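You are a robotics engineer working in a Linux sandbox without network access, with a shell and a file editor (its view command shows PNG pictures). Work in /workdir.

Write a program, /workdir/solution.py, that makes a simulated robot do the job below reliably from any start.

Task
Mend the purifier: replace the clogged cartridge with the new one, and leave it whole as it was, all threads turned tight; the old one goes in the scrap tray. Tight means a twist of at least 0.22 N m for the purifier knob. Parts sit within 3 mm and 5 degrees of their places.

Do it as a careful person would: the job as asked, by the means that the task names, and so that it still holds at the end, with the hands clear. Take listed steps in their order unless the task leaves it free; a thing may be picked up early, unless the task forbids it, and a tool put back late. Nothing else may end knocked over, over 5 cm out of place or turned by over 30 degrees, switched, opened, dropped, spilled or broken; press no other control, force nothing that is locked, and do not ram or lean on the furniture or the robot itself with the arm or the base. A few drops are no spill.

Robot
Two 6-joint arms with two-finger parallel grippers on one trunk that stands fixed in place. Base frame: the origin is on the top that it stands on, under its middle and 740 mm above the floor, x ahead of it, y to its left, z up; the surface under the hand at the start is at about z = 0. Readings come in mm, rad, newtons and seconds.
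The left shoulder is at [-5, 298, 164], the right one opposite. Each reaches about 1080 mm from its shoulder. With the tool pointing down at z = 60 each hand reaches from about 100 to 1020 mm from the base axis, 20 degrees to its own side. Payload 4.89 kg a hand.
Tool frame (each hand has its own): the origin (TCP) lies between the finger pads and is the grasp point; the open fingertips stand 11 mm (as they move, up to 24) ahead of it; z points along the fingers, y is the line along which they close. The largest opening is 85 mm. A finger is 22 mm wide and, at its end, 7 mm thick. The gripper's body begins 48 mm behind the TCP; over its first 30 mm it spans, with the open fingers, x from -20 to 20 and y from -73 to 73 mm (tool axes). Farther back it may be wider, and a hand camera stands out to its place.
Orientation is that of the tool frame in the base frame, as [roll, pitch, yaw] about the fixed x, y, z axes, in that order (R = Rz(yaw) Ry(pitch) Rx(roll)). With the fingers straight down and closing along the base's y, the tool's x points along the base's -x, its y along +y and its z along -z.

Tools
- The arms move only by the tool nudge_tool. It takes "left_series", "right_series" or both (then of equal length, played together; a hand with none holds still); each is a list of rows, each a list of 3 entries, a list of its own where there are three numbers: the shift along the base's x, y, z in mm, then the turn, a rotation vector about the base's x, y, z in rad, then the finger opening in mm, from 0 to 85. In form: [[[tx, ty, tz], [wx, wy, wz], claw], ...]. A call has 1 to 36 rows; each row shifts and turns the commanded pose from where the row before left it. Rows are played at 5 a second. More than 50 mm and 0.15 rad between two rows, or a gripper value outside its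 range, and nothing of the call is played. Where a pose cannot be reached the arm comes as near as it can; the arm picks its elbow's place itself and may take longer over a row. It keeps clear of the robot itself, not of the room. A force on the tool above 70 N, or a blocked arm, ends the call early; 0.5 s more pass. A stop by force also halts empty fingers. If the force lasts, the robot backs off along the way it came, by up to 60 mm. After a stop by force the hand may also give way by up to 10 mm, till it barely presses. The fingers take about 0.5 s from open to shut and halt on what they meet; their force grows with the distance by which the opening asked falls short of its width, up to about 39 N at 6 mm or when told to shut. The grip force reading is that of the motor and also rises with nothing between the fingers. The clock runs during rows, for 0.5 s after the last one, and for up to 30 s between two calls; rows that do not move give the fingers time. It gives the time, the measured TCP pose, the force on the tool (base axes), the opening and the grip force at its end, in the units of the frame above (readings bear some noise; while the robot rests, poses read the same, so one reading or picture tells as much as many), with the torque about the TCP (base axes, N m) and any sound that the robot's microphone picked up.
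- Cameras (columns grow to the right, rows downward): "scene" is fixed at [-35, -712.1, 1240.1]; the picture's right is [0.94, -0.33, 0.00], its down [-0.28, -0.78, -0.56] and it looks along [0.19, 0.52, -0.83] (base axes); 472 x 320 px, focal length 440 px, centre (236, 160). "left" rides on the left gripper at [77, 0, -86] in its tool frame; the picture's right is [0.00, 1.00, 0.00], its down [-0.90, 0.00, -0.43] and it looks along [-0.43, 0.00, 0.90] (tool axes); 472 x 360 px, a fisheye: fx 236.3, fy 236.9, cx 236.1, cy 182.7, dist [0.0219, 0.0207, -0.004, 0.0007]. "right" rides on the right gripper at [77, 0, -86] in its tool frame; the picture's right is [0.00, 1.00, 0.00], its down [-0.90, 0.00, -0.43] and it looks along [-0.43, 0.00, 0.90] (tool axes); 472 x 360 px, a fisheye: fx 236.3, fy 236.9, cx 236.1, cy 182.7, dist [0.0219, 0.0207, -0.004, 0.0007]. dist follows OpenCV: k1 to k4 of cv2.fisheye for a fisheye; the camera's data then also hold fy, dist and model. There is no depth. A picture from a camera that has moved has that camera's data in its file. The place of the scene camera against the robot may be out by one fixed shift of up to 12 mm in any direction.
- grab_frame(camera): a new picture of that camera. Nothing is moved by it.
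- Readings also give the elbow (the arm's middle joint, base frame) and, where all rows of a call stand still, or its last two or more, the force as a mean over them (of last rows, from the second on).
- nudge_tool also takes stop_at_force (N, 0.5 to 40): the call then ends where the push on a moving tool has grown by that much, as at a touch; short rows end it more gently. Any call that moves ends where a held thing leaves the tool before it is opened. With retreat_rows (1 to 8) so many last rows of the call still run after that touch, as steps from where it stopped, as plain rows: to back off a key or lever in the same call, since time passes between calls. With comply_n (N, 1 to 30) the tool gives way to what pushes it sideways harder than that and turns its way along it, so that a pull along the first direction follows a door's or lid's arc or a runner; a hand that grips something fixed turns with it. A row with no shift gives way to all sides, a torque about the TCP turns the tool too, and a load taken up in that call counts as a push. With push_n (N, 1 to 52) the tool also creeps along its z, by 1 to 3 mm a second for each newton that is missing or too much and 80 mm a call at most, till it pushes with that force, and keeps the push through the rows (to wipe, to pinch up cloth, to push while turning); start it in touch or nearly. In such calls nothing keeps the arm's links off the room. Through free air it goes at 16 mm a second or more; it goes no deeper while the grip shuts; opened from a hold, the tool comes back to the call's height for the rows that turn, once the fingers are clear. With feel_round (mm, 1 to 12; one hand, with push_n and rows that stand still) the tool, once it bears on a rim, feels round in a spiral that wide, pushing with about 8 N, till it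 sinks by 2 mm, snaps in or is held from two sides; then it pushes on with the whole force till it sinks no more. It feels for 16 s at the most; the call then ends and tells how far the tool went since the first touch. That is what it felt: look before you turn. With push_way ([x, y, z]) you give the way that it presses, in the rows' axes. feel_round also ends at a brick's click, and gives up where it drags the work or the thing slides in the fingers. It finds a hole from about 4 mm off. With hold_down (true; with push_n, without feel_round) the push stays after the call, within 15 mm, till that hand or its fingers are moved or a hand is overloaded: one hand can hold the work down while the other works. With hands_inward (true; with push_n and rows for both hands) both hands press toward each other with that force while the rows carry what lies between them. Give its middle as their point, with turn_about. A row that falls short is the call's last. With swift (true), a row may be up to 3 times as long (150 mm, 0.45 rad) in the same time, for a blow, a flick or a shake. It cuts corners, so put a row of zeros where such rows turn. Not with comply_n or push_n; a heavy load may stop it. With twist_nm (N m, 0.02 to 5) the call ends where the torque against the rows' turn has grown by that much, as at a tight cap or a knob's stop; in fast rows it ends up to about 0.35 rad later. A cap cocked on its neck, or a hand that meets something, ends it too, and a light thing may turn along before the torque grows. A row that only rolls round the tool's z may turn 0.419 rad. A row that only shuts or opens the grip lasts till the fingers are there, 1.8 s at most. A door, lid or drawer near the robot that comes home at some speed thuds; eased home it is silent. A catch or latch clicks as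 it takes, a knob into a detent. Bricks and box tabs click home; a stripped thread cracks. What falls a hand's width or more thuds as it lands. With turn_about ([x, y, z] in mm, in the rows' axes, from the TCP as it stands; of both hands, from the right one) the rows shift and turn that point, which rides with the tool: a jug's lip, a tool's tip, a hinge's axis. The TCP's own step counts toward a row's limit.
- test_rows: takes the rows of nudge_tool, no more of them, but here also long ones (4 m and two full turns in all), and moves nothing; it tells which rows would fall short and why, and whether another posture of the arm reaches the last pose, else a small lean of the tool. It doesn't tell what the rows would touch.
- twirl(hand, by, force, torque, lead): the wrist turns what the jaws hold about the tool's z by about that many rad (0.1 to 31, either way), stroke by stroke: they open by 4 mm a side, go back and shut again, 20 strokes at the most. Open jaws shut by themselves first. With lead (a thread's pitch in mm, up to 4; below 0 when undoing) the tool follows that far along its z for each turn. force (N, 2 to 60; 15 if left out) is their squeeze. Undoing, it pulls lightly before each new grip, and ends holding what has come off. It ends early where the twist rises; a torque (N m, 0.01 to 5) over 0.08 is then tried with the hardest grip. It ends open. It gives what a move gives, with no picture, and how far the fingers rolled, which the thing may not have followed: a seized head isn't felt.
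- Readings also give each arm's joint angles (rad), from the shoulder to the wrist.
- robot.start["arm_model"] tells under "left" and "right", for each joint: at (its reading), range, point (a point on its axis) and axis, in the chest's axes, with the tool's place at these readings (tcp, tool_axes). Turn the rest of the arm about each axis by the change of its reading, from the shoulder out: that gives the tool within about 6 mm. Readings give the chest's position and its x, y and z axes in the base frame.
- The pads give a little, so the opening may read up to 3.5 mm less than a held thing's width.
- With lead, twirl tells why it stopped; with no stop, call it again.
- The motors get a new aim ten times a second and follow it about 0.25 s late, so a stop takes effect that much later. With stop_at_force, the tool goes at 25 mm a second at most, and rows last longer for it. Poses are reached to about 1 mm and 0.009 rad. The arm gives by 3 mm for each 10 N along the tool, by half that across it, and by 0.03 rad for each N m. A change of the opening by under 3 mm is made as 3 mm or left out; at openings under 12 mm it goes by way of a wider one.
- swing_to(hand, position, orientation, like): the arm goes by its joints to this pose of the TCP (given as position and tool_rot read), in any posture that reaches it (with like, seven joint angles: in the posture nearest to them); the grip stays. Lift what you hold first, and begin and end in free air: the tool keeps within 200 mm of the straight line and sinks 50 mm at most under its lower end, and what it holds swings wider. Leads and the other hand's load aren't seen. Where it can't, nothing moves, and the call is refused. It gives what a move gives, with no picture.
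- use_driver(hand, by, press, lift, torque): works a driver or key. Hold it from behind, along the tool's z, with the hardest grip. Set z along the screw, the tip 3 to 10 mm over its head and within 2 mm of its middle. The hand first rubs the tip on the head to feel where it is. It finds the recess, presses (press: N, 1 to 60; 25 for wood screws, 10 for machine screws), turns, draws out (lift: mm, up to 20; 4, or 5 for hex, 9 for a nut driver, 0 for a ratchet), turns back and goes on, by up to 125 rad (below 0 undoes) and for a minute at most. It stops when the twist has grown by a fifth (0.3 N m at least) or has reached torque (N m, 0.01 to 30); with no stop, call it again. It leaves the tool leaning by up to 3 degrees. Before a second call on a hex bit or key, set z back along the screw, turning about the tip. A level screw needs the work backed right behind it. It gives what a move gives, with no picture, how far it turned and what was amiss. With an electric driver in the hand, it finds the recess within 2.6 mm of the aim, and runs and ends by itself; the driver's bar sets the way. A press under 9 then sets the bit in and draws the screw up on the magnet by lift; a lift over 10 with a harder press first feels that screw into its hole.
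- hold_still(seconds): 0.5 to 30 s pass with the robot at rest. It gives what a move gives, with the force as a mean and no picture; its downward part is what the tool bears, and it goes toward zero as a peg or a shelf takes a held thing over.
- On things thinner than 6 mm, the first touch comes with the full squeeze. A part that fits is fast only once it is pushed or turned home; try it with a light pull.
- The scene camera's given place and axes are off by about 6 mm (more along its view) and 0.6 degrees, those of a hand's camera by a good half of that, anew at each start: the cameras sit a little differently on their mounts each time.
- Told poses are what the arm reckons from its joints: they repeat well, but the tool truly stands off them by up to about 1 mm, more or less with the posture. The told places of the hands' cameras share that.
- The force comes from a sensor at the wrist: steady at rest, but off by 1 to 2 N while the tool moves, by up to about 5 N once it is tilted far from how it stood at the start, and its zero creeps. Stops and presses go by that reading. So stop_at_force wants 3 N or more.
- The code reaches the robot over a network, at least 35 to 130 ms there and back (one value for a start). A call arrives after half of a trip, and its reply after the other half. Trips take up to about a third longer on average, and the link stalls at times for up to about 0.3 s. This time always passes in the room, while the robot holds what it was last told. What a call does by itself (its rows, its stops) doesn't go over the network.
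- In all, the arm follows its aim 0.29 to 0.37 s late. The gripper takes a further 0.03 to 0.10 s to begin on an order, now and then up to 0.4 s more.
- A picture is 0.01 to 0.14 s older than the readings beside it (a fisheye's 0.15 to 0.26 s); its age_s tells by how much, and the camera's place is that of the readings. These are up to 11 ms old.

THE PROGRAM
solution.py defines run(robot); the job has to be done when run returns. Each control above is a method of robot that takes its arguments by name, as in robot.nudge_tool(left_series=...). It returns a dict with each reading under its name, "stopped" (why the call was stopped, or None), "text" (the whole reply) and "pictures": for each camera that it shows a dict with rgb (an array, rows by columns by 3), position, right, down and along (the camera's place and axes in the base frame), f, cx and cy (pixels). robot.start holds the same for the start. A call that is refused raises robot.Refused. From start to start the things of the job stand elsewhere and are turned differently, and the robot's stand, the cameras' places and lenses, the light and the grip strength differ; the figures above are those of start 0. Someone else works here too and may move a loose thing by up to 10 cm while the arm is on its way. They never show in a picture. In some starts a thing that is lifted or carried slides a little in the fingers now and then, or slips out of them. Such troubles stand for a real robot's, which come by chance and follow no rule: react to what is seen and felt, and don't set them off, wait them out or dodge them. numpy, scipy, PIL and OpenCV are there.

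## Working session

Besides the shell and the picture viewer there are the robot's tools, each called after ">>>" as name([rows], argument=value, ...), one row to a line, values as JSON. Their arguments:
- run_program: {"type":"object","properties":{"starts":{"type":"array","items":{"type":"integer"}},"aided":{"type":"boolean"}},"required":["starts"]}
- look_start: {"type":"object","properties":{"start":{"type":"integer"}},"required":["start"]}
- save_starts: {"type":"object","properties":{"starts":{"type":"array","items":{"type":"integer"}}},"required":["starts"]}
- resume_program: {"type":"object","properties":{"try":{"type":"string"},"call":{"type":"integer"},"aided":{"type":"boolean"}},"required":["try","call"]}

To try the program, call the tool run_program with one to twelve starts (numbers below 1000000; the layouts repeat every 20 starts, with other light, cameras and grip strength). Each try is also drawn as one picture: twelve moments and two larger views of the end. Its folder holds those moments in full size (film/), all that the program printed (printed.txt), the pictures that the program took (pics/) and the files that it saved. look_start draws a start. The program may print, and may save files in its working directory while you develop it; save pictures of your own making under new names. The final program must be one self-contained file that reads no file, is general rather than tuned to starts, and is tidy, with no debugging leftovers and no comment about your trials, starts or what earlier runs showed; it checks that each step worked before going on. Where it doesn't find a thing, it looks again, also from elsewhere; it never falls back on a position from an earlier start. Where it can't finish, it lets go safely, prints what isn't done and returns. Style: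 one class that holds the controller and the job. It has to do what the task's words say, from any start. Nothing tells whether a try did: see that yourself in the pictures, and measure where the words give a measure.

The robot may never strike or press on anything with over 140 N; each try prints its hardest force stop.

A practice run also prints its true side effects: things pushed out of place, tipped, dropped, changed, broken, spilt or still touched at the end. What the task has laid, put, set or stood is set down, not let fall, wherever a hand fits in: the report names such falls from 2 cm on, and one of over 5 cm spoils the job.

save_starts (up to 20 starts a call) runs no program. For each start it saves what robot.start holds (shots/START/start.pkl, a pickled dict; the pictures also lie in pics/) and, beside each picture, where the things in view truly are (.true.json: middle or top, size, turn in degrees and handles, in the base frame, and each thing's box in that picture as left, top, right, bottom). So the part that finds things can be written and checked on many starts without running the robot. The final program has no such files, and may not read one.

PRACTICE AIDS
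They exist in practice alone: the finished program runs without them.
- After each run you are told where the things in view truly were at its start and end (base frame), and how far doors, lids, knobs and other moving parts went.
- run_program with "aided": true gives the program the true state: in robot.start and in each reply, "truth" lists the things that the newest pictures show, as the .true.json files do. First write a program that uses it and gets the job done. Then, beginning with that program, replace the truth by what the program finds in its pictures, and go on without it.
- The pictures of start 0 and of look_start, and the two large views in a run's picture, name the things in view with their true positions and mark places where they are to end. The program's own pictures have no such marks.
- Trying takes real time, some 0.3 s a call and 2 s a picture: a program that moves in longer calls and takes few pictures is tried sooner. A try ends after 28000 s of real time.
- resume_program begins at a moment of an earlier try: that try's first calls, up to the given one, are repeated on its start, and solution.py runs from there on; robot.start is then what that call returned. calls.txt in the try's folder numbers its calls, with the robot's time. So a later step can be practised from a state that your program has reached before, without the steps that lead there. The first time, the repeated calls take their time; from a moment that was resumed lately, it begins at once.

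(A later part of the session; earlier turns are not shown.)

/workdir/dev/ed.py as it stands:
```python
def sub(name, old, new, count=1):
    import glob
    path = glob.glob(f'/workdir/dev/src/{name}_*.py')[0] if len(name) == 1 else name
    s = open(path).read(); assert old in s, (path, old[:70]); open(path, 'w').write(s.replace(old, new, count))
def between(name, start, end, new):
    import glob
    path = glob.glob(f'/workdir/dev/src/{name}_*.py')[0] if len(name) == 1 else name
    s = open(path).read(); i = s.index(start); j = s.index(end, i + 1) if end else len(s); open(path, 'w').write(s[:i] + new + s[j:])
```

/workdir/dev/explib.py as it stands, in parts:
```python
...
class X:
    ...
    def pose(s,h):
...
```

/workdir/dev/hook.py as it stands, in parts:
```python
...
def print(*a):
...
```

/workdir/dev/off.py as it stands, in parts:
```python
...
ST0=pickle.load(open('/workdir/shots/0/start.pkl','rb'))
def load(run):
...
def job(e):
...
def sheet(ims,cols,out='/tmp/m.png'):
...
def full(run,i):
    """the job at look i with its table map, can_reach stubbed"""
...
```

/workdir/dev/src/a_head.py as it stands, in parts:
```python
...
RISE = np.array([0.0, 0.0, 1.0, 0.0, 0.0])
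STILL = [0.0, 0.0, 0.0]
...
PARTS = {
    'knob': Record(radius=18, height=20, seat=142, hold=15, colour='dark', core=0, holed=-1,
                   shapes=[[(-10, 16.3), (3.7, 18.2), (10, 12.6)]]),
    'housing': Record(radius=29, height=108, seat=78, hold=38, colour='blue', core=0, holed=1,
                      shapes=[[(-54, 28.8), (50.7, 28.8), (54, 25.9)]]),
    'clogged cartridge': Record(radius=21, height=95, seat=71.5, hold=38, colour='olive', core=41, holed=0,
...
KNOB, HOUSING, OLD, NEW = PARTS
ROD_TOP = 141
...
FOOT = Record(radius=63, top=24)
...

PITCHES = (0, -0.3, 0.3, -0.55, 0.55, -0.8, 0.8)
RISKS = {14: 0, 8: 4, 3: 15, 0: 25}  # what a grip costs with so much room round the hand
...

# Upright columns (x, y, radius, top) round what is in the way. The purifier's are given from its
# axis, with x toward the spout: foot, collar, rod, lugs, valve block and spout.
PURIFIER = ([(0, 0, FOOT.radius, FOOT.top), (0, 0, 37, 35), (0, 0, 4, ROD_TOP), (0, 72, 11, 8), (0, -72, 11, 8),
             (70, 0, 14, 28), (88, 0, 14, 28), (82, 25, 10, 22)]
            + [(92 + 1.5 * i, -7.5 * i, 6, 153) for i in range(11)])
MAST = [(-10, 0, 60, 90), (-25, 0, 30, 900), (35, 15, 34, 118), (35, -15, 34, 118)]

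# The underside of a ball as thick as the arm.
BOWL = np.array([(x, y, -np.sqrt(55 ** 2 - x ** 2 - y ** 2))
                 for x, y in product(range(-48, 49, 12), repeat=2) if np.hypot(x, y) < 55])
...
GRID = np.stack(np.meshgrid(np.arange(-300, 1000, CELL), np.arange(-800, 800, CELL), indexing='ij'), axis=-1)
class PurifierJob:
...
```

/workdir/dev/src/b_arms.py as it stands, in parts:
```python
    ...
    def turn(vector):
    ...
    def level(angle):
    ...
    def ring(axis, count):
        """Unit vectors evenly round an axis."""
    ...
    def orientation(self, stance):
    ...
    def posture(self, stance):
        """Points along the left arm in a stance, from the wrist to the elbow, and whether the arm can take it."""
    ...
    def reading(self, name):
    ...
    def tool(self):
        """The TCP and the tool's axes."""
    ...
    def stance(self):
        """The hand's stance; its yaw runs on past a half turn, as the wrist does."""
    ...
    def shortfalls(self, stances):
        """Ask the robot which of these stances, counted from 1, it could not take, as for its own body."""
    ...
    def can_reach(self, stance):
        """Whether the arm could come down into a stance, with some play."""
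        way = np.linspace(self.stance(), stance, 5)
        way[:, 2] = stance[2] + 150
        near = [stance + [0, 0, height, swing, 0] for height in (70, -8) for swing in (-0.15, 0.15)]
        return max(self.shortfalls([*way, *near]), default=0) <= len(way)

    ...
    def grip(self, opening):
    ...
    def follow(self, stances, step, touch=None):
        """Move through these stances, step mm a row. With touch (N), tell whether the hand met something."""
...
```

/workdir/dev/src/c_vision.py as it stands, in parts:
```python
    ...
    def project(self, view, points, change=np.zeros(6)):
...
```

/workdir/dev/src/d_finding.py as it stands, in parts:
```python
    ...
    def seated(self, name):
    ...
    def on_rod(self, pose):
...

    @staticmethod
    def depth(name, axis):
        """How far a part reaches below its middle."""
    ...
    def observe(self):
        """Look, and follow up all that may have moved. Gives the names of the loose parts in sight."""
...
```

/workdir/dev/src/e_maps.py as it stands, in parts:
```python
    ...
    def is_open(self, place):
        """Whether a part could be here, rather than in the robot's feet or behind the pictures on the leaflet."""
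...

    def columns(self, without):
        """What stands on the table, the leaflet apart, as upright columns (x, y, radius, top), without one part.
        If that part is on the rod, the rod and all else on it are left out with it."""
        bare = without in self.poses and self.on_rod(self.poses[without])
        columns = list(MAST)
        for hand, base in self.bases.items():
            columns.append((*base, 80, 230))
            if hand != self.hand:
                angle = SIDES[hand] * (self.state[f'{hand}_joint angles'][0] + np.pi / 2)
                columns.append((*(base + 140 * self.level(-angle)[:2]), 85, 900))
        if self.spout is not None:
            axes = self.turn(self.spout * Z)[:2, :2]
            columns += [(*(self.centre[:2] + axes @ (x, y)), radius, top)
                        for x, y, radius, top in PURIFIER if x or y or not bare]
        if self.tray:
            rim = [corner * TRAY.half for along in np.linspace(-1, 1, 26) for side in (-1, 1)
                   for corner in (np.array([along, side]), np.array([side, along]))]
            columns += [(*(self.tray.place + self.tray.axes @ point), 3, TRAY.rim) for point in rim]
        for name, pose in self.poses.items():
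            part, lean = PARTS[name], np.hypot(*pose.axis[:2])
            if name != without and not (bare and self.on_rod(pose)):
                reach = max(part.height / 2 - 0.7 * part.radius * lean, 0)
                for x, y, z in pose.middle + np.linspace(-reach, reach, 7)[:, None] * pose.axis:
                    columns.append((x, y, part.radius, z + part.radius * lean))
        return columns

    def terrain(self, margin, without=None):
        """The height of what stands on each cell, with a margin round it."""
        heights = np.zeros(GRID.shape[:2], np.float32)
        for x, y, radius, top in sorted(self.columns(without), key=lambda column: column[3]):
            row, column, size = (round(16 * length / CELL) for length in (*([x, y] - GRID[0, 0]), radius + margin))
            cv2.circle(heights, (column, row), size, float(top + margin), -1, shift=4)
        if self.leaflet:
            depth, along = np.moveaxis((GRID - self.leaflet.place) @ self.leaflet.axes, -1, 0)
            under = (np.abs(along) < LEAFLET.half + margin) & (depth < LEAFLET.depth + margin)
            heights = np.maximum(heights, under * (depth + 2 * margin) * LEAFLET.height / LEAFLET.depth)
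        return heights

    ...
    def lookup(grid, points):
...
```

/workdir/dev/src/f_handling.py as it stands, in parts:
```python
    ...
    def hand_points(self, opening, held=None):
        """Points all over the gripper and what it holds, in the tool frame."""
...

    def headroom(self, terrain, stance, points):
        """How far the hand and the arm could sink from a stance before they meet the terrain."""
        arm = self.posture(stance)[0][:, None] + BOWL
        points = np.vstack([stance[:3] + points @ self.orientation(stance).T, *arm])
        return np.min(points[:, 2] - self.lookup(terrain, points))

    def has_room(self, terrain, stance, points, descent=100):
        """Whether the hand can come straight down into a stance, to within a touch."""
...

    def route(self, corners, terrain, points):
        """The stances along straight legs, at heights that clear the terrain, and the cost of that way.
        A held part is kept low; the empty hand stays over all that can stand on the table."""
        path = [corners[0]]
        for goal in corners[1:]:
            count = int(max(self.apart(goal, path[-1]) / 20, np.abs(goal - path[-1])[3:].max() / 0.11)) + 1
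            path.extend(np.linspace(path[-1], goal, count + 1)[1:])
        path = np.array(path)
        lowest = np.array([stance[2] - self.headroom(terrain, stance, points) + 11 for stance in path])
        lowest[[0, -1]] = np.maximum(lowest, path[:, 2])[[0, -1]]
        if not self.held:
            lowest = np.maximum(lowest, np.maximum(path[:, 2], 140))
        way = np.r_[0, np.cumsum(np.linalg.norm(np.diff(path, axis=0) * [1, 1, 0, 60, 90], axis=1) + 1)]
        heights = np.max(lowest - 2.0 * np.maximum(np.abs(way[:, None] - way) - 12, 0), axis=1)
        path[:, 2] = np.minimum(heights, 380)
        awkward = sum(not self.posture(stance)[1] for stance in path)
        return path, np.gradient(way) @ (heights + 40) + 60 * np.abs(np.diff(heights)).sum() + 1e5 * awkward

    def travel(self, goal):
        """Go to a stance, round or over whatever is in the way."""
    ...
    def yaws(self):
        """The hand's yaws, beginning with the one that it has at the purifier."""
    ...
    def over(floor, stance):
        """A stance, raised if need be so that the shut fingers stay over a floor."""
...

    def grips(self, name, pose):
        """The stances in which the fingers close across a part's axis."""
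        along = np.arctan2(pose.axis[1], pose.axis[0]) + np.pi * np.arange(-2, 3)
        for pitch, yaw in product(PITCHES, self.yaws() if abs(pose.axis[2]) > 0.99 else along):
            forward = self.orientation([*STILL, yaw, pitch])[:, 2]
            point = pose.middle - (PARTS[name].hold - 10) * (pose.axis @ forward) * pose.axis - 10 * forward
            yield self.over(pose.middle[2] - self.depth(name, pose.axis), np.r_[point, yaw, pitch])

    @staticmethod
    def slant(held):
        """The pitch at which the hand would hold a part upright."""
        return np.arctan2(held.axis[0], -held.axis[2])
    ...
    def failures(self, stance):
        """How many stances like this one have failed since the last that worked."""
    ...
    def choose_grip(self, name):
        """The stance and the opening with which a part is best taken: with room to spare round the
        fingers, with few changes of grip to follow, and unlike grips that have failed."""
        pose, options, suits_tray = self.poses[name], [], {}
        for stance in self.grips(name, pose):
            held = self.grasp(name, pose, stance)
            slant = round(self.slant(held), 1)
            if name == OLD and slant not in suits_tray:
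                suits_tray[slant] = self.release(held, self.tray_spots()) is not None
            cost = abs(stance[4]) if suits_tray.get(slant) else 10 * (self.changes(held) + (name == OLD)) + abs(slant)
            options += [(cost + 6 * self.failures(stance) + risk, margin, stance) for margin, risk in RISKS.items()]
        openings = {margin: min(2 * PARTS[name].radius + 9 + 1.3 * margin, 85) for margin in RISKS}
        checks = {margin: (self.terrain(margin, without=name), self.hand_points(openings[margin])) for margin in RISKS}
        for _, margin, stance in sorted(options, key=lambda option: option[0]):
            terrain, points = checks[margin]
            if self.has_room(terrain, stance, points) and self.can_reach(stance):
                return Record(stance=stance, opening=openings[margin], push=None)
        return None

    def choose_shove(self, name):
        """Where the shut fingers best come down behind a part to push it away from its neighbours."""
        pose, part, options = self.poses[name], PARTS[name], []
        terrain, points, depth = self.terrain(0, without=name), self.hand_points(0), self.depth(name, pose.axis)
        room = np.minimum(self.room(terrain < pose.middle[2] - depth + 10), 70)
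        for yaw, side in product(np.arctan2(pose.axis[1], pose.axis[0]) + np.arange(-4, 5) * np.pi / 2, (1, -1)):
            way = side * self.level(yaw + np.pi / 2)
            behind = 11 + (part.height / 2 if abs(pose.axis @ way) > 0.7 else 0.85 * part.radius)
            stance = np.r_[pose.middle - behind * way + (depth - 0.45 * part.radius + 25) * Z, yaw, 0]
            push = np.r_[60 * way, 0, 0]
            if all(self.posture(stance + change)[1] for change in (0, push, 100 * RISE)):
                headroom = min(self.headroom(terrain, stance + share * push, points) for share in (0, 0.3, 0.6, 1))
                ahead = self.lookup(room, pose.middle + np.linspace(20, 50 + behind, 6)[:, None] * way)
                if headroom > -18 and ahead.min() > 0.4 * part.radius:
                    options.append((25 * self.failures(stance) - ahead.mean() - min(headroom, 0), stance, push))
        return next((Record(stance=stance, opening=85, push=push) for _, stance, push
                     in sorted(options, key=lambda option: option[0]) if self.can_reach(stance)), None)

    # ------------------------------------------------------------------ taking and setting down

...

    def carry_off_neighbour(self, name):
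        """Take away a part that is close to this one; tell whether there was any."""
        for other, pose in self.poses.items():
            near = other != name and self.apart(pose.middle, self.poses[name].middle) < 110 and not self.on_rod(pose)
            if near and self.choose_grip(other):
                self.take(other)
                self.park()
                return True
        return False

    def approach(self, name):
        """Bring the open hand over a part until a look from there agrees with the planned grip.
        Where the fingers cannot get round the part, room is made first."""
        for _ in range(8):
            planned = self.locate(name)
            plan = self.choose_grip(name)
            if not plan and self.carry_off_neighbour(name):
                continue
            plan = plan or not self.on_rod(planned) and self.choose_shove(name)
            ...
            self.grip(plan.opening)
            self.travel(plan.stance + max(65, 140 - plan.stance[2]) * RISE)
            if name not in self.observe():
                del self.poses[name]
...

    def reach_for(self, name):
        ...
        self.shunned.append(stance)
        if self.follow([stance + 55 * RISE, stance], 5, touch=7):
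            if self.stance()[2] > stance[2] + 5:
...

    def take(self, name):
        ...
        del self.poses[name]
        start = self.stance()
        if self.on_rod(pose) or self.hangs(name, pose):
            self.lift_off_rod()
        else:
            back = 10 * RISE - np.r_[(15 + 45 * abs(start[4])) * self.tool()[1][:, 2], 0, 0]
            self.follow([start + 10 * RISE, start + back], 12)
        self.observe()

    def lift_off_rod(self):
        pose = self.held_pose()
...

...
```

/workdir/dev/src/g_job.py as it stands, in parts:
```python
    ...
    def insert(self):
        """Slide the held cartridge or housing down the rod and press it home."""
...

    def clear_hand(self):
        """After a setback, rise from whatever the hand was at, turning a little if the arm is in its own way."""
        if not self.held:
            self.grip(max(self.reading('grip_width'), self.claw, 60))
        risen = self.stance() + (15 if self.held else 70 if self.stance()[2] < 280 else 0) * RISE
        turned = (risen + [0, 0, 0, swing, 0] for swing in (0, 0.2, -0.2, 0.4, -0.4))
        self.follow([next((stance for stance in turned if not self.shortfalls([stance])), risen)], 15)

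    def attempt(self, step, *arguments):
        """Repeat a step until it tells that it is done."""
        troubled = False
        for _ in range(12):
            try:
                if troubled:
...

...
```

View /workdir/runs/030_start102/film.png

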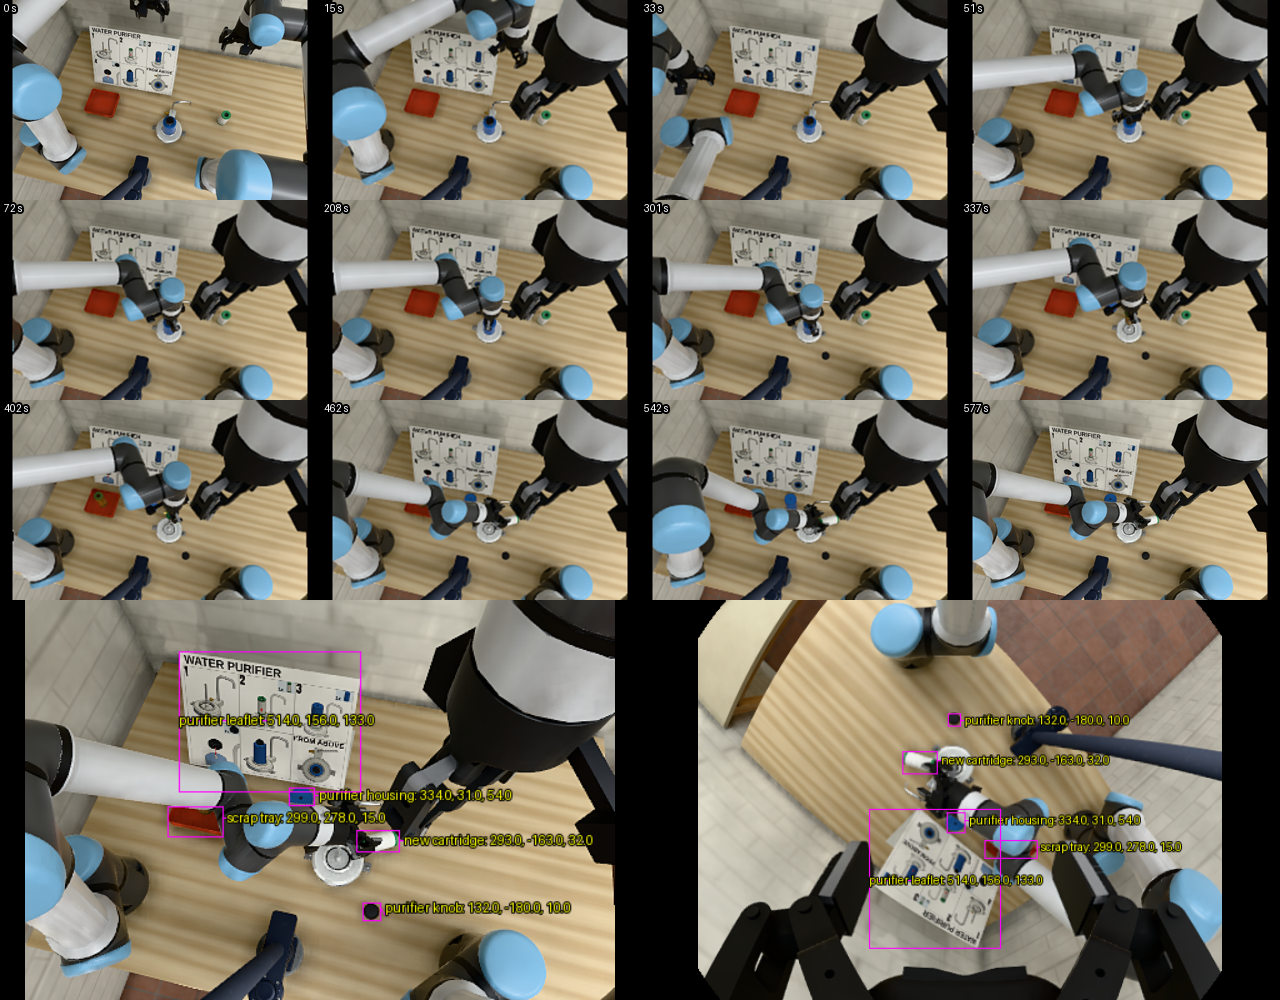

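```bash
cd /workdir/dev && cp -r src src_v4 && python3 - <<'E'
from ed import *
between('a','# Upright columns (x, y','MAST =','''# Upright columns (x, y, radius, top) round what is in the way. The purifier's are given from its
# axis, with x toward the spout: foot, collar, rod, lugs, valve block and spout. Those of rod and
# spout are wide enough not to pass between the points that stand for the hand.
PURIFIER = ([(0, 0, FOOT.radius, FOOT.top), (0, 0, 37, 35), (0, 0, 11, ROD_TOP), (0, 72, 11, 8), (0, -72, 11, 8),
             (70, 0, 14, 28), (88, 0, 14, 28), (82, 25, 10, 22)]
            + [(92 + 1.5 * i, -7.5 * i, 9, 153) for i in range(11)])
''')
between('f','    def grips(','    @staticmethod\n    def slant','''    def grips(self, name, pose):
        """The stances in which the fingers close across a part's axis; one that lies may be taken near an end."""
        upright, along = abs(pose.axis[2]) > 0.99, np.arctan2(pose.axis[1], pose.axis[0]) + np.pi * np.arange(-2, 3)
        ends = (0,) if upright or name == KNOB else (0, 1, -1)
        for end, pitch, yaw in product(ends, PITCHES, self.yaws() if upright else along):
            forward = self.orientation([*STILL, yaw, pitch])[:, 2]
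            shift = (PARTS[name].hold - 10) * np.clip(end - pose.axis @ forward, -1, 1)
            point = pose.middle + shift * pose.axis - 10 * forward
            yield self.over(pose.middle[2] - self.depth(name, pose.axis), np.r_[point, yaw, pitch])

''')
sub('f','''            if self.has_room(terrain, stance, points) and self.can_reach(stance):
                return Record(stance=stance, opening''','''            if self.failures(stance) < 2 and self.has_room(terrain, stance, points) and self.can_reach(stance):
                return Record(stance=stance, opening''')
sub('f','''        else:
            back = 10 * RISE - np.r_[(15 + 45 * abs(start[4])) * self.tool()[1][:, 2], 0, 0]
            self.follow([start + 10 * RISE, start + back], 12)
        self.observe()
''','''        else:
            self.lift_off_table()
        self.observe()

    def lift_off_table(self):
        """Draw the held part back along the fingers, and then out from under the spout if it is still there."""
        start, terrain, width = self.stance() + 10 * RISE, self.terrain(8), self.reading('grip_width')
        back = start - np.r_[(15 + 45 * abs(start[4])) * self.tool()[1][:, 2], 0, 0]
        self.follow([start, back], 12)
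        loaded, empty = self.hand_points(width, self.held), self.hand_points(width)
        for length, way in product(range(0, 121, 20), self.ring(Z, 12)):
            goal = back + np.r_[length * way, 0, 0]
            if self.headroom(terrain, goal, loaded) > -50 and self.headroom(terrain, (back + goal) / 2, empty) > -20:
                return self.follow([goal], 5, touch=10) if length else None
''')
sub('f','''        start = self.stance()
        if self.on_rod(pose) or self.hangs''','''        if self.on_rod(pose) or self.hangs''')
E
cat > nearsim.py <<'E'
"""planning for parts that lie round the purifier"""
import sys; sys.path.insert(0,'/workdir/dev')
from off import *
import time
from multiprocessing import Pool
def one(r):
    rng=np.random.default_rng(2); L=load(r)
    i=[i for i,e in enumerate(L) if e['job']['held'] and e['job']['held'].name==HOUSING and e['job']['spout'] is not None]
    if not i: return []
    j,v=full(r,i[0]); j.held=None; out=[]
    for name,kind in [(KNOB,'up'),(KNOB,'down'),(KNOB,'lying'),(HOUSING,'lying'),(NEW,'lying'),(NEW,'propped'),(HOUSING,'propped')]*int(sys.argv[2]):
        part=PARTS[name]; j.poses={}
        if name==KNOB: j.poses={HOUSING:j.seated(HOUSING),NEW:j.seated(NEW)}
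        if name==HOUSING: j.poses={NEW:j.seated(NEW)}
        A=j.turn(j.spout*Z)[:2,:2]
        solid=[(*(j.centre[:2]+A@(x,y)),rr) for x,y,rr,top in PURIFIER[(1 if kind=='propped' else 0):9] if top>10]
        S=np.array(solid)
        while True:
            d=rng.uniform(60,150); a=rng.uniform(0,7); p=j.centre+d*j.level(a)
            axis=Z if kind=='up' else -Z if kind=='down' else j.level(rng.uniform(0,7))
            if kind=='propped':
                if d>105: continue
                axis=j.level(a+rng.uniform(-.5,.5))*.96-.28*Z; axis*=rng.choice([1,-1])
            m=p+j.depth(name,axis)*Z
            pts=m+np.linspace(-1,1,7)[:,None]*axis*max(part.height/2-.6*part.radius,0)
            if np.min(np.linalg.norm(pts[:,None,:2]-S[:,:2],axis=2)-S[:,2])>.85*part.radius and j.is_open(m): break
        j.poses[name]=Record(middle=m,axis=axis); t=time.process_time()
        plan=j.choose_grip(name); res='grip' if plan else 'shove' if j.choose_shove(name) else 'none'
        out.append((r,name,kind,res,(m-j.centre)[:2]@A,axis[:2]@A,np.degrees(j.spout),time.process_time()-t))
    return out
if __name__=='__main__':
    R=sum(Pool(2).map(one,eval(sys.argv[1]),1),[])
    from collections import Counter
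    for key in sorted({x[1:3] for x in R}): print(key,sorted(Counter(x[3] for x in R if x[1:3]==key).items()),'worst s %.1f'%max(x[7] for x in R if x[1:3]==key))
    for x in [x for x in R if x[3]=='none'][:25]: print(*x[:7])
E
time python3 nearsim.py 'runs(27)' 8
```

```text
('housing', 'lying') [('grip', 96)] worst s 0.1
('housing', 'propped') [('grip', 84), ('none', 12)] worst s 0.1
('knob', 'down') [('grip', 79), ('none', 17)] worst s 0.3
('knob', 'lying') [('grip', 83), ('shove', 13)] worst s 0.1
('knob', 'up') [('grip', 96)] worst s 0.2
('new cartridge', 'lying') [('grip', 81), ('none', 13), ('shove', 2)] worst s 0.1
('new cartridge', 'propped') [('grip', 84), ('none', 12)] worst s 0.1
27.63 new cartridge propped none [ 69.69 -67.57] [ 0.72 -0.64] 357.0
27.63 knob down none [104.65 -37.97] [0. 0.] 357.0
27.63 new cartridge lying none [104.93 -47.64] [0.72 0.7 ] 357.0
27.63 housing propped none [ 64.88 -73.03] [ 0.42 -0.86] 357.0
27.67 new cartridge lying none [-119.23   15.56] [-0.23 -0.97] 357.0
27.67 new cartridge propped none [ 69.69 -67.57] [ 0.72 -0.64] 357.0
27.67 knob down none [104.65 -37.97] [0. 0.] 357.0
27.67 new cartridge lying none [104.93 -47.64] [0.72 0.7 ] 357.0
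27.67 housing propped none [ 64.88 -73.03] [ 0.42 -0.86] 357.0
27.69 knob down none [124.14 -70.13] [0. 0.] 357.0
27.69 new cartridge propped none [ 69.69 -67.57] [ 0.72 -0.64] 357.0
27.69 knob down none [104.65 -37.97] [0. 0.] 357.0
27.69 new cartridge lying none [104.93 -47.64] [0.72 0.7 ] 357.0
27.69 housing propped none [ 64.88 -73.03] [ 0.42 -0.86] 357.0
27.71 knob down none [127.64 -63.54] [0. 0.] 354.0
27.71 new cartridge propped none [ 73.13 -63.83] [ 0.75 -0.6 ] 354.0
27.71 knob down none [106.5  -32.44] [0. 0.] 354.0
27.71 new cartridge lying none [107.28 -42.08] [0.68 0.73] 354.0
27.71 housing propped none [ 68.61 -69.53] [ 0.47 -0.84] 354.0
27.72 new cartridge propped none [ 69.69 -67.57] [ 0.72 -0.64] 357.0
27.72 knob down none [104.65 -37.97] [0. 0.] 357.0
27.72 new cartridge lying none [104.93 -47.64] [0.72 0.7 ] 357.0
27.72 housing propped none [ 64.88 -73.03] [ 0.42 -0.86] 357.0
27.73 knob down none [124.14 -70.13] [0. 0.] 357.0
27.73 new cartridge propped none [ 69.69 -67.57] [ 0.72 -0.64] 357.0
real	0m20.957s
user	0m39.769s
sys	0m0.522s
```

```bash
cd /workdir/dev && cat > t2.py <<'E'
from off import *
L=load('27.63'); ims=[]
for i in (1,3,5,7,8,10):
    j,v=job(L[i]); k,_=job(L[14]); j.centre,j.mount,j.spout=k.centre,k.mount,k.spout
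    A=j.turn(j.spout*Z); s=4
    im=cv2.resize(np.clip(v.rgb,0,255).astype(np.uint8),None,fx=s,fy=s,interpolation=cv2.INTER_CUBIC)
    def dot(p,c):
        u=j.project(v,j.centre+A@np.array(p,float)); cv2.circle(im,tuple(int(x) for x in np.round((u+.5)*s-.5)),2,c,-1)
    for z in range(20,160,10): dot((92,0,z),(255,0,255))
    for z in range(80,160,10): dot((107,-75,z),(255,0,0) if z!=100 else (0,0,255))
    for t in range(11): dot((92+1.5*t,-7.5*t,150),(0,200,0))
    c=j.project(v,j.centre+A@np.array([98,-35,110.])); x0,y0=[int(np.clip(a-55,0,m-110)) for a,m in zip(c,(472,360))]
    ims.append(im[y0*s:(y0+110)*s,x0*s:(x0+110)*s])
sheet(ims,3)
E
python3 t2.py
```

```text
(no output)
```

View /tmp/m.png

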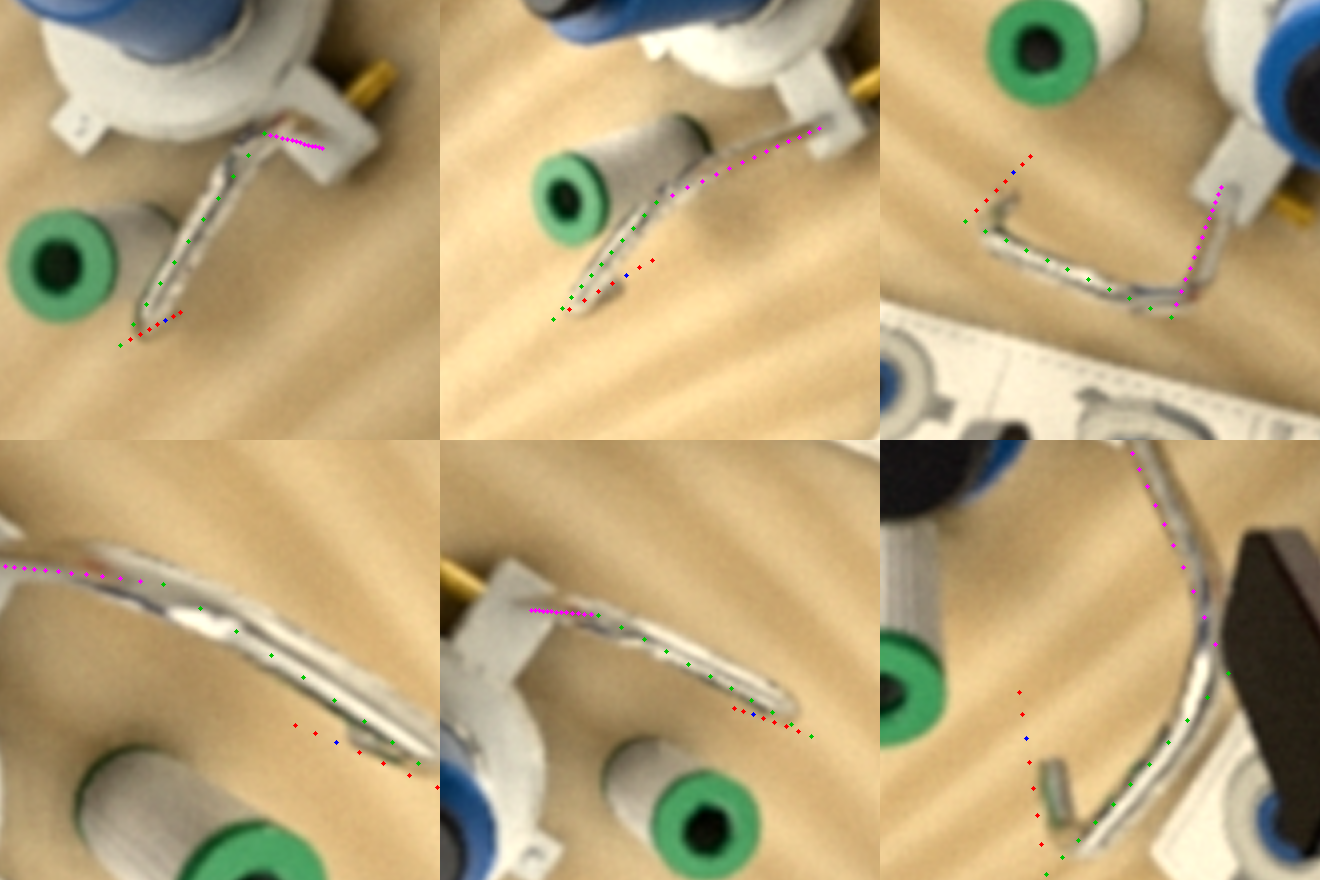

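```bash
cd /workdir/dev && python3 - <<'E'
from ed import *
between('a','# Upright columns (x, y','MAST =','''# Upright columns (x, y, radius, top) round what is in the way. The purifier's are given from its
# axis, with x toward the spout: foot, collar, rod, lugs, valve block, the spout's riser and its arch.
# Those of rod and spout are wide enough not to pass between the points that stand for the hand.
PURIFIER = [(0, 0, FOOT.radius, FOOT.top), (0, 0, 37, 35), (0, 0, 11, ROD_TOP), (0, 72, 11, 8), (0, -72, 11, 8),
            (70, 0, 14, 28), (88, 0, 14, 28), (82, 25, 10, 22), (92, 0, 9, 153)]
ARCH = Record(columns=[(92 + 1.5 * i, -7.5 * i, 9, 153) for i in range(1, 11)], underside=102)
''')
sub('e','def columns(self, without):','def columns(self, without, arch):')
sub('e','''for x, y, radius, top in PURIFIER if x or y or not bare]''','''for x, y, radius, top in PURIFIER + arch * ARCH.columns if x or y or not bare]''')
sub('e','def terrain(self, margin, without=None):','def terrain(self, margin, without=None, arch=True):')
sub('e','self.columns(without)','self.columns(without, arch)')
between('f','    def headroom(','    def route(','''    def headroom(self, terrain, stance, points, under=None):
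        """How far the hand and the arm could sink from a stance before they meet the terrain.
        If the terrain under the spout's arch is given, that counts for all that is low enough."""
        arm = self.posture(stance)[0][:, None] + BOWL
        points = np.vstack([stance[:3] + points @ self.orientation(stance).T, *arm])
        heights = self.lookup(terrain, points)
        if under is not None:
            heights = np.where(points[:, 2] < ARCH.underside, self.lookup(under, points), heights)
        return np.min(points[:, 2] - heights)

    def has_room(self, terrain, stance, points, descent=100):
        """Whether the hand can come straight down into a stance, to within a touch."""
        return (all(self.posture(stance + height * RISE)[1] for height in (0, descent))
                and self.headroom(terrain, stance, points) > -3)

    def behind(self, stance, share=1.0):
        """The stance from which the hand goes into this one along its fingers, or a share of the way there."""
        return stance - np.r_[share * (55 + 55 * abs(stance[4])) * self.orientation(stance)[:, 2], 0, 0]

    def can_enter(self, terrain, under, stance, points):
        """Whether the hand can come down behind a stance and go into it along its fingers."""
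        way = (self.behind(stance, share) for share in (0, 0.33, 0.67))
        return (all(self.posture(step)[1] and self.headroom(terrain, step, points, under) > -3 for step in way)
                and self.has_room(terrain, self.behind(stance), points, 45))

''')
between('f','        checks = {margin:','    def choose_shove','''        checks = {margin: (self.terrain(margin, name), self.terrain(margin, name, arch=False),
                           self.hand_points(openings[margin])) for margin in RISKS}
        for _, margin, stance in sorted(options, key=lambda option: option[0]):
            terrain, under, points = checks[margin]
            if self.failures(stance) < 2 and self.can_enter(terrain, under, stance, points) and self.can_reach(stance):
                return Record(stance=stance, opening=openings[margin], push=None)
        return None

''')
sub('f','''            self.travel(plan.stance + max(65, 140 - plan.stance[2]) * RISE)
''','''            entry = self.behind(plan.stance)
            self.travel(entry + max(10, 140 - entry[2]) * RISE)
''')
sub('f','self.follow([stance + 55 * RISE, stance], 5, touch=7)','self.follow([self.behind(stance), stance], 5, touch=7)')
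between('f','    def lift_off_table','    def lift_off_rod','''    def lift_off_table(self):
        """Draw the held part back along the fingers, and then out from under the spout if it is still there."""
        start = self.stance() + 10 * RISE
        back = self.behind(start, 0.3 + 0.2 * abs(start[4]))
        self.follow([start, back], 12)
        terrain, under = self.terrain(6), self.terrain(6, arch=False)
        points = self.hand_points(self.reading('grip_width'), self.held)
        for length, way in product(range(0, 141, 20), self.ring(Z, 12)):
            path = np.linspace(back, back + np.r_[length * way, 0, 0], 4)
            if (self.headroom(terrain, path[-1], points) > -50
                    and all(self.headroom(terrain, step, points, under) > -15 for step in path[1:] if length)):
                if length:
                    self.follow(path[1:], 5, touch=10)
                return

''')
sub('b','''        near = [stance + [0, 0, height, swing, 0] for height in (70, -8) for swing in (-0.15, 0.15)]
''','''        steps = (stance + 70 * RISE, self.behind(stance), stance - 8 * RISE)
        near = [step + [0, 0, 0, swing, 0] for step in steps for swing in (-0.15, 0.15)]
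''')
between('g','    def clear_hand','    def attempt','''    def clear_hand(self):
        """After a setback, back out of whatever the hand was at, turning a little if the arm is in its own way."""
        back = self.stance()
        if self.held:
            back = back + 15 * RISE
        else:
            self.grip(max(self.reading('grip_width'), self.claw, 60))
            if back[2] < 280:
                back = self.behind(back) + 15 * RISE
        turned = (back + [0, 0, 0, swing, 0] for swing in (0, 0.2, -0.2, 0.4, -0.4))
        self.follow([next((stance for stance in turned if not self.shortfalls([stance])), back)], 8, touch=20)

''')
E
sed -i 's/rng=np.random.default_rng(2)/rng=np.random.default_rng(int(r[3:]))/; s/PURIFIER\[(1 if kind==.propped. else 0):9\]/PURIFIER[(1 if kind=="propped" else 0):]/' nearsim.py
time python3 nearsim.py 'runs(27)' 12
```

```text
('housing', 'lying') [('grip', 143), ('shove', 1)] worst s 0.1
('housing', 'propped') [('grip', 139), ('none', 5)] worst s 0.1
('knob', 'down') [('grip', 131), ('none', 13)] worst s 0.3
('knob', 'lying') [('grip', 90), ('none', 31), ('shove', 23)] worst s 0.1
('knob', 'up') [('grip', 129), ('none', 15)] worst s 0.3
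('new cartridge', 'lying') [('grip', 135), ('none', 4), ('shove', 5)] worst s 0.1
('new cartridge', 'propped') [('grip', 136), ('none', 6), ('shove', 2)] worst s 0.1
27.63 housing propped none [ 81.16 -62.69] [-0.87  0.41] 357.0
27.63 knob lying none [ 66.36 -86.72] [ 0.92 -0.4 ] 357.0
27.63 knob down none [109.6  -21.37] [0. 0.] 357.0
27.63 knob lying none [117.02  35.58] [-0.96  0.29] 357.0
27.67 knob lying none [-113.54    8.  ] [-0.6  0.8] 357.0
27.67 knob lying none [ 75.44 -36.63] [1.   0.01] 357.0
27.67 knob lying none [-100.66   35.32] [-0.96 -0.3 ] 357.0
27.67 knob up none [-136.11   12.76] [0. 0.] 357.0
27.67 knob down none [61.07 59.48] [0. 0.] 357.0
27.67 knob up none [68.38 48.01] [0. 0.] 357.0
27.67 knob lying none [121.26 -25.81] [0.3  0.95] 357.0
27.67 knob lying none [-89.7   48.22] [0.94 0.34] 357.0
27.67 knob up none [110.64 -34.57] [0. 0.] 357.0
27.67 knob lying none [-99.86 -13.62] [ 0.79 -0.62] 357.0
27.69 knob lying none [ 89.6  -50.58] [-0.75 -0.66] 357.0
27.69 new cartridge lying none [ 34.4  -79.58] [-0.9  -0.43] 357.0
27.69 knob up none [ 81.79 -51.8 ] [0. 0.] 357.0
27.69 knob down none [ 49.56 -71.45] [0. 0.] 357.0
27.69 knob down none [ 55.27 -56.46] [0. 0.] 357.0
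27.69 new cartridge lying none [119.54 -66.87] [-0.47  0.89] 357.0
27.71 knob up none [110.57 -40.32] [0. 0.] 354.0
27.71 knob down none [121.23 -18.25] [0. 0.] 354.0
27.71 knob up none [ 76.97 -32.59] [0. 0.] 354.0
27.71 knob down none [ 55.36 -56.59] [0. 0.] 354.0
27.71 knob lying none [ 35.97 -71.92] [-0.45  0.89] 354.0
real	0m37.740s
user	1m11.776s
sys	0m0.620s
```

```bash
cd /workdir/dev && cp src/a_head.py /tmp/a_keep.py && python3 - <<'E'
from ed import *
sub('a','underside=102','underside=130')
E
python3 nearsim.py 'runs(27)' 12 | head -7
python3 - <<'E'
from ed import *
sub('a','(92, 0, 9, 153)]','(92, 0, 9, 153), (105, -72, 8, 153)]')
E
python3 nearsim.py 'runs(27)' 12 | head -7
cp /tmp/a_keep.py src/a_head.py; python3 - <<'E'
from ed import *
sub('a','-0.8, 0.8)','-0.8, 0.8, -1.05, 1.05)')
E
python3 nearsim.py 'runs(27)' 12 | head -7; cp /tmp/a_keep.py src/a_head.py
```

```text
('housing', 'lying') [('grip', 143), ('shove', 1)] worst s 0.1
('housing', 'propped') [('grip', 139), ('none', 5)] worst s 0.2
('knob', 'down') [('grip', 133), ('none', 11)] worst s 0.3
('knob', 'lying') [('grip', 92), ('none', 29), ('shove', 23)] worst s 0.1
('knob', 'up') [('grip', 131), ('none', 13)] worst s 0.3
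('new cartridge', 'lying') [('grip', 137), ('none', 2), ('shove', 5)] worst s 0.1
('new cartridge', 'propped') [('grip', 137), ('none', 5), ('shove', 2)] worst s 0.1
('housing', 'lying') [('grip', 143), ('shove', 1)] worst s 0.1
('housing', 'propped') [('grip', 139), ('none', 1), ('shove', 4)] worst s 0.1
('knob', 'down') [('grip', 133), ('none', 11)] worst s 0.3
('knob', 'lying') [('grip', 91), ('none', 28), ('shove', 25)] worst s 0.1
('knob', 'up') [('grip', 127), ('none', 17)] worst s 0.3
('new cartridge', 'lying') [('grip', 135), ('none', 1), ('shove', 8)] worst s 0.1
('new cartridge', 'propped') [('grip', 139), ('none', 3), ('shove', 2)] worst s 0.1
('housing', 'lying') [('grip', 143), ('shove', 1)] worst s 0.2
('housing', 'propped') [('grip', 139), ('none', 5)] worst s 0.2
('knob', 'down') [('grip', 131), ('none', 13)] worst s 0.4
('knob', 'lying') [('grip', 90), ('none', 31), ('shove', 23)] worst s 0.1
('knob', 'up') [('grip', 129), ('none', 15)] worst s 0.4
('new cartridge', 'lying') [('grip', 135), ('none', 4), ('shove', 5)] worst s 0.2
('new cartridge', 'propped') [('grip', 136), ('none', 6), ('shove', 2)] worst s 0.2
```

```bash
cd /workdir/dev && cat > t3.py <<'E'
from off import *
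import matplotlib
E
python3 t3.py 2>&1 | tail -1; cat > t3.py <<'E'
from off import *
ims=[]
for r in ('27.67','27.71','27.63'):
    L=load(r); i=[i for i,e in enumerate(L) if e['job']['held'] and e['job']['held'].name==HOUSING][0]
    j,v=full(r,i); j.held=None; A=j.turn(j.spout*Z); print(r,j.centre,j.leaflet.place,j.wall)
    j.poses={HOUSING:j.seated(HOUSING),NEW:j.seated(NEW)}
    T=j.terrain(0); im=cv2.cvtColor(np.clip(T*1.2,0,255).astype(np.uint8),cv2.COLOR_GRAY2RGB); im=cv2.resize(im,None,fx=4,fy=4,interpolation=cv2.INTER_NEAREST)
    room=j.room(T==0)
    for x in range(40,150,12):
        for y in range(-100,70,12):
            p=j.centre+A@[x,y,10]
            if j.lookup(room,p)<16: continue
            j.poses[KNOB]=Record(middle=p,axis=Z)
            g=j.choose_grip(KNOB); c=(0,255,0) if g else (0,0,255) if j.choose_shove(KNOB) else (255,0,0)
            u=(p[:2]-GRID[0,0]); cv2.circle(im,(int(u[1]),int(u[0])),3,c,-1)
    u=(j.centre[:2]-GRID[0,0]).astype(int); ims.append(im[u[0]-200:u[0]+330,u[1]-220:u[1]+220][::-1,::-1])
sheet(ims,3)
E
time python3 t3.py
```

```text
ModuleNotFoundError: No module named 'matplotlib'
27.67 [185.18 -78.75   0.  ] [448.  -4.] 505.124
27.71 [ 284.9  -129.16    0.  ] [480.56  68.01] 505.124
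27.63 [234.13 -80.03   0.  ] [448. -68.] 505.124
real	0m29.276s
user	0m28.960s
sys	0m0.254s
```

View /tmp/m.png

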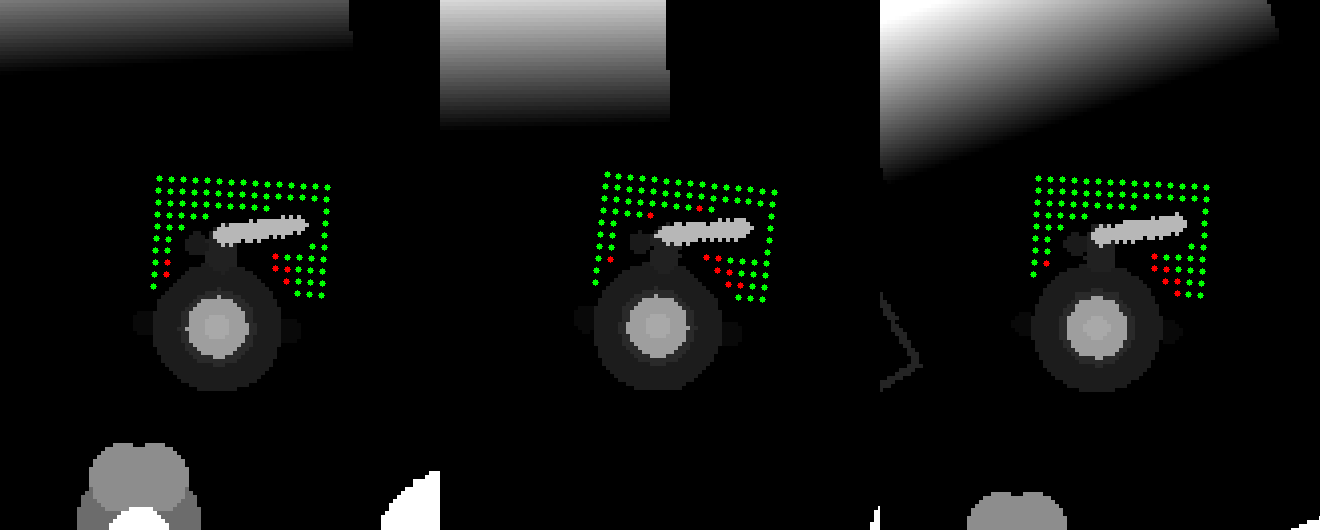

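```bash
cd /workdir/dev && python3 - <<'E'
from ed import *
between('f','    def choose_shove','    # ------------------------------------------------------------------ taking and setting down','''    def prospect(self, name):
        """A map of the room that there is round a part's level, without the part."""
        pose = self.poses[name]
        foot = pose.middle[2] - self.depth(name, pose.axis)
        return np.minimum(self.room(self.terrain(0, name, arch=False) < foot + 10), 70)

    def choose_shove(self, name):
        """Where the shut fingers best come down behind a part to push it away from its neighbours."""
        pose, part, room, options = self.poses[name], PARTS[name], self.prospect(name), []
        terrain, points, depth = self.terrain(0, name), self.hand_points(0), self.depth(name, pose.axis)
        for yaw, side in product(np.arctan2(pose.axis[1], pose.axis[0]) + np.arange(-4, 5) * np.pi / 2, (1, -1)):
            way = side * self.level(yaw + np.pi / 2)
            behind = 11 + (part.height / 2 if abs(pose.axis @ way) > 0.7 else 0.85 * part.radius)
            stance = np.r_[pose.middle - behind * way + (depth - 0.45 * part.radius + 25) * Z, yaw, 0]
            push = np.r_[60 * way, 0, 0]
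            if self.failures(stance) < 2 and all(self.posture(stance + change)[1] for change in (0, push, 100 * RISE)):
                headroom = min(self.headroom(terrain, stance + share * push, points) for share in (0, 0.3, 0.6, 1))
                ahead = self.lookup(room, pose.middle + np.linspace(20, 50 + behind, 6)[:, None] * way)
                if headroom > -18 and ahead.min() > 0.4 * part.radius:
                    options.append((25 * self.failures(stance) - ahead.mean() - min(headroom, 0), stance, push))
        return next((Record(stance=stance, opening=85, move=self.shove, push=push) for _, stance, push
                     in sorted(options, key=lambda option: option[0]) if self.can_reach(stance)), None)

    def choose_drag(self, name):
        """How the shut fingers best press on top of a part to drag it out of a corner."""
        pose, room, points = self.poses[name], self.prospect(name), self.hand_points(0)
        terrain, under = self.terrain(2, name), self.terrain(2, name, arch=False)
        ways = self.ring(Z, 12)
        ahead = self.lookup(room, pose.middle + np.linspace(10, 60, 6)[:, None, None] * ways).mean(axis=0)
        for way, pitch, yaw in product(ways[np.argsort(-ahead)[:3]], PITCHES, self.yaws()):
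            stance, push = np.r_[pose.middle, yaw, pitch], np.r_[60 * way, 0, 0]
            stance[:3] += self.depth(name, pose.axis) * Z - self.orientation(stance) @ [11 * np.sign(pitch), 0, 25]
            if (not self.failures(stance)
                    and all(self.can_enter(terrain, under, stance + 5 * RISE + share * push, points)
                            for share in (0, 0.5, 1)) and self.can_reach(stance)):
                return Record(stance=stance, opening=85, move=self.drag, push=push)
        return None

''')
sub('f','''    def carry_off_neighbour''','''    def drag(self, name, stance, push):
        pass

    def carry_off_neighbour''')
E
python3 - <<'E'
import sys; sys.path.insert(0,'/workdir/dev')
from off import *
j=PurifierJob(Record(start=ST0))
for p in (.8,-.8):
    R=j.orientation([0,0,0,0,p]); print(p,R@[11,0,25],R@[-11,0,25])
E
sed -i "s/else 'shove' if j.choose_shove(name) else 'none'/else 'shove' if j.choose_shove(name) else 'drag' if j.choose_drag(name) else 'none'/" nearsim.py; python3 nearsim.py 'runs(27)' 12
```

```text
0.8 [-25.6    0.    -9.53] [-10.27   0.   -25.31]
-0.8 [ 10.27   0.   -25.31] [25.6   0.   -9.53]
('housing', 'lying') [('grip', 143), ('shove', 1)] worst s 0.1
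('housing', 'propped') [('drag', 5), ('grip', 139)] worst s 0.2
('knob', 'down') [('drag', 12), ('grip', 131), ('none', 1)] worst s 0.5
('knob', 'lying') [('drag', 31), ('grip', 90), ('shove', 23)] worst s 0.3
('knob', 'up') [('drag', 15), ('grip', 129)] worst s 0.4
('new cartridge', 'lying') [('drag', 4), ('grip', 135), ('shove', 5)] worst s 0.2
('new cartridge', 'propped') [('drag', 6), ('grip', 136), ('shove', 2)] worst s 0.2
27.73 knob down none [114.13 -26.94] [0. 0.] 357.0
```

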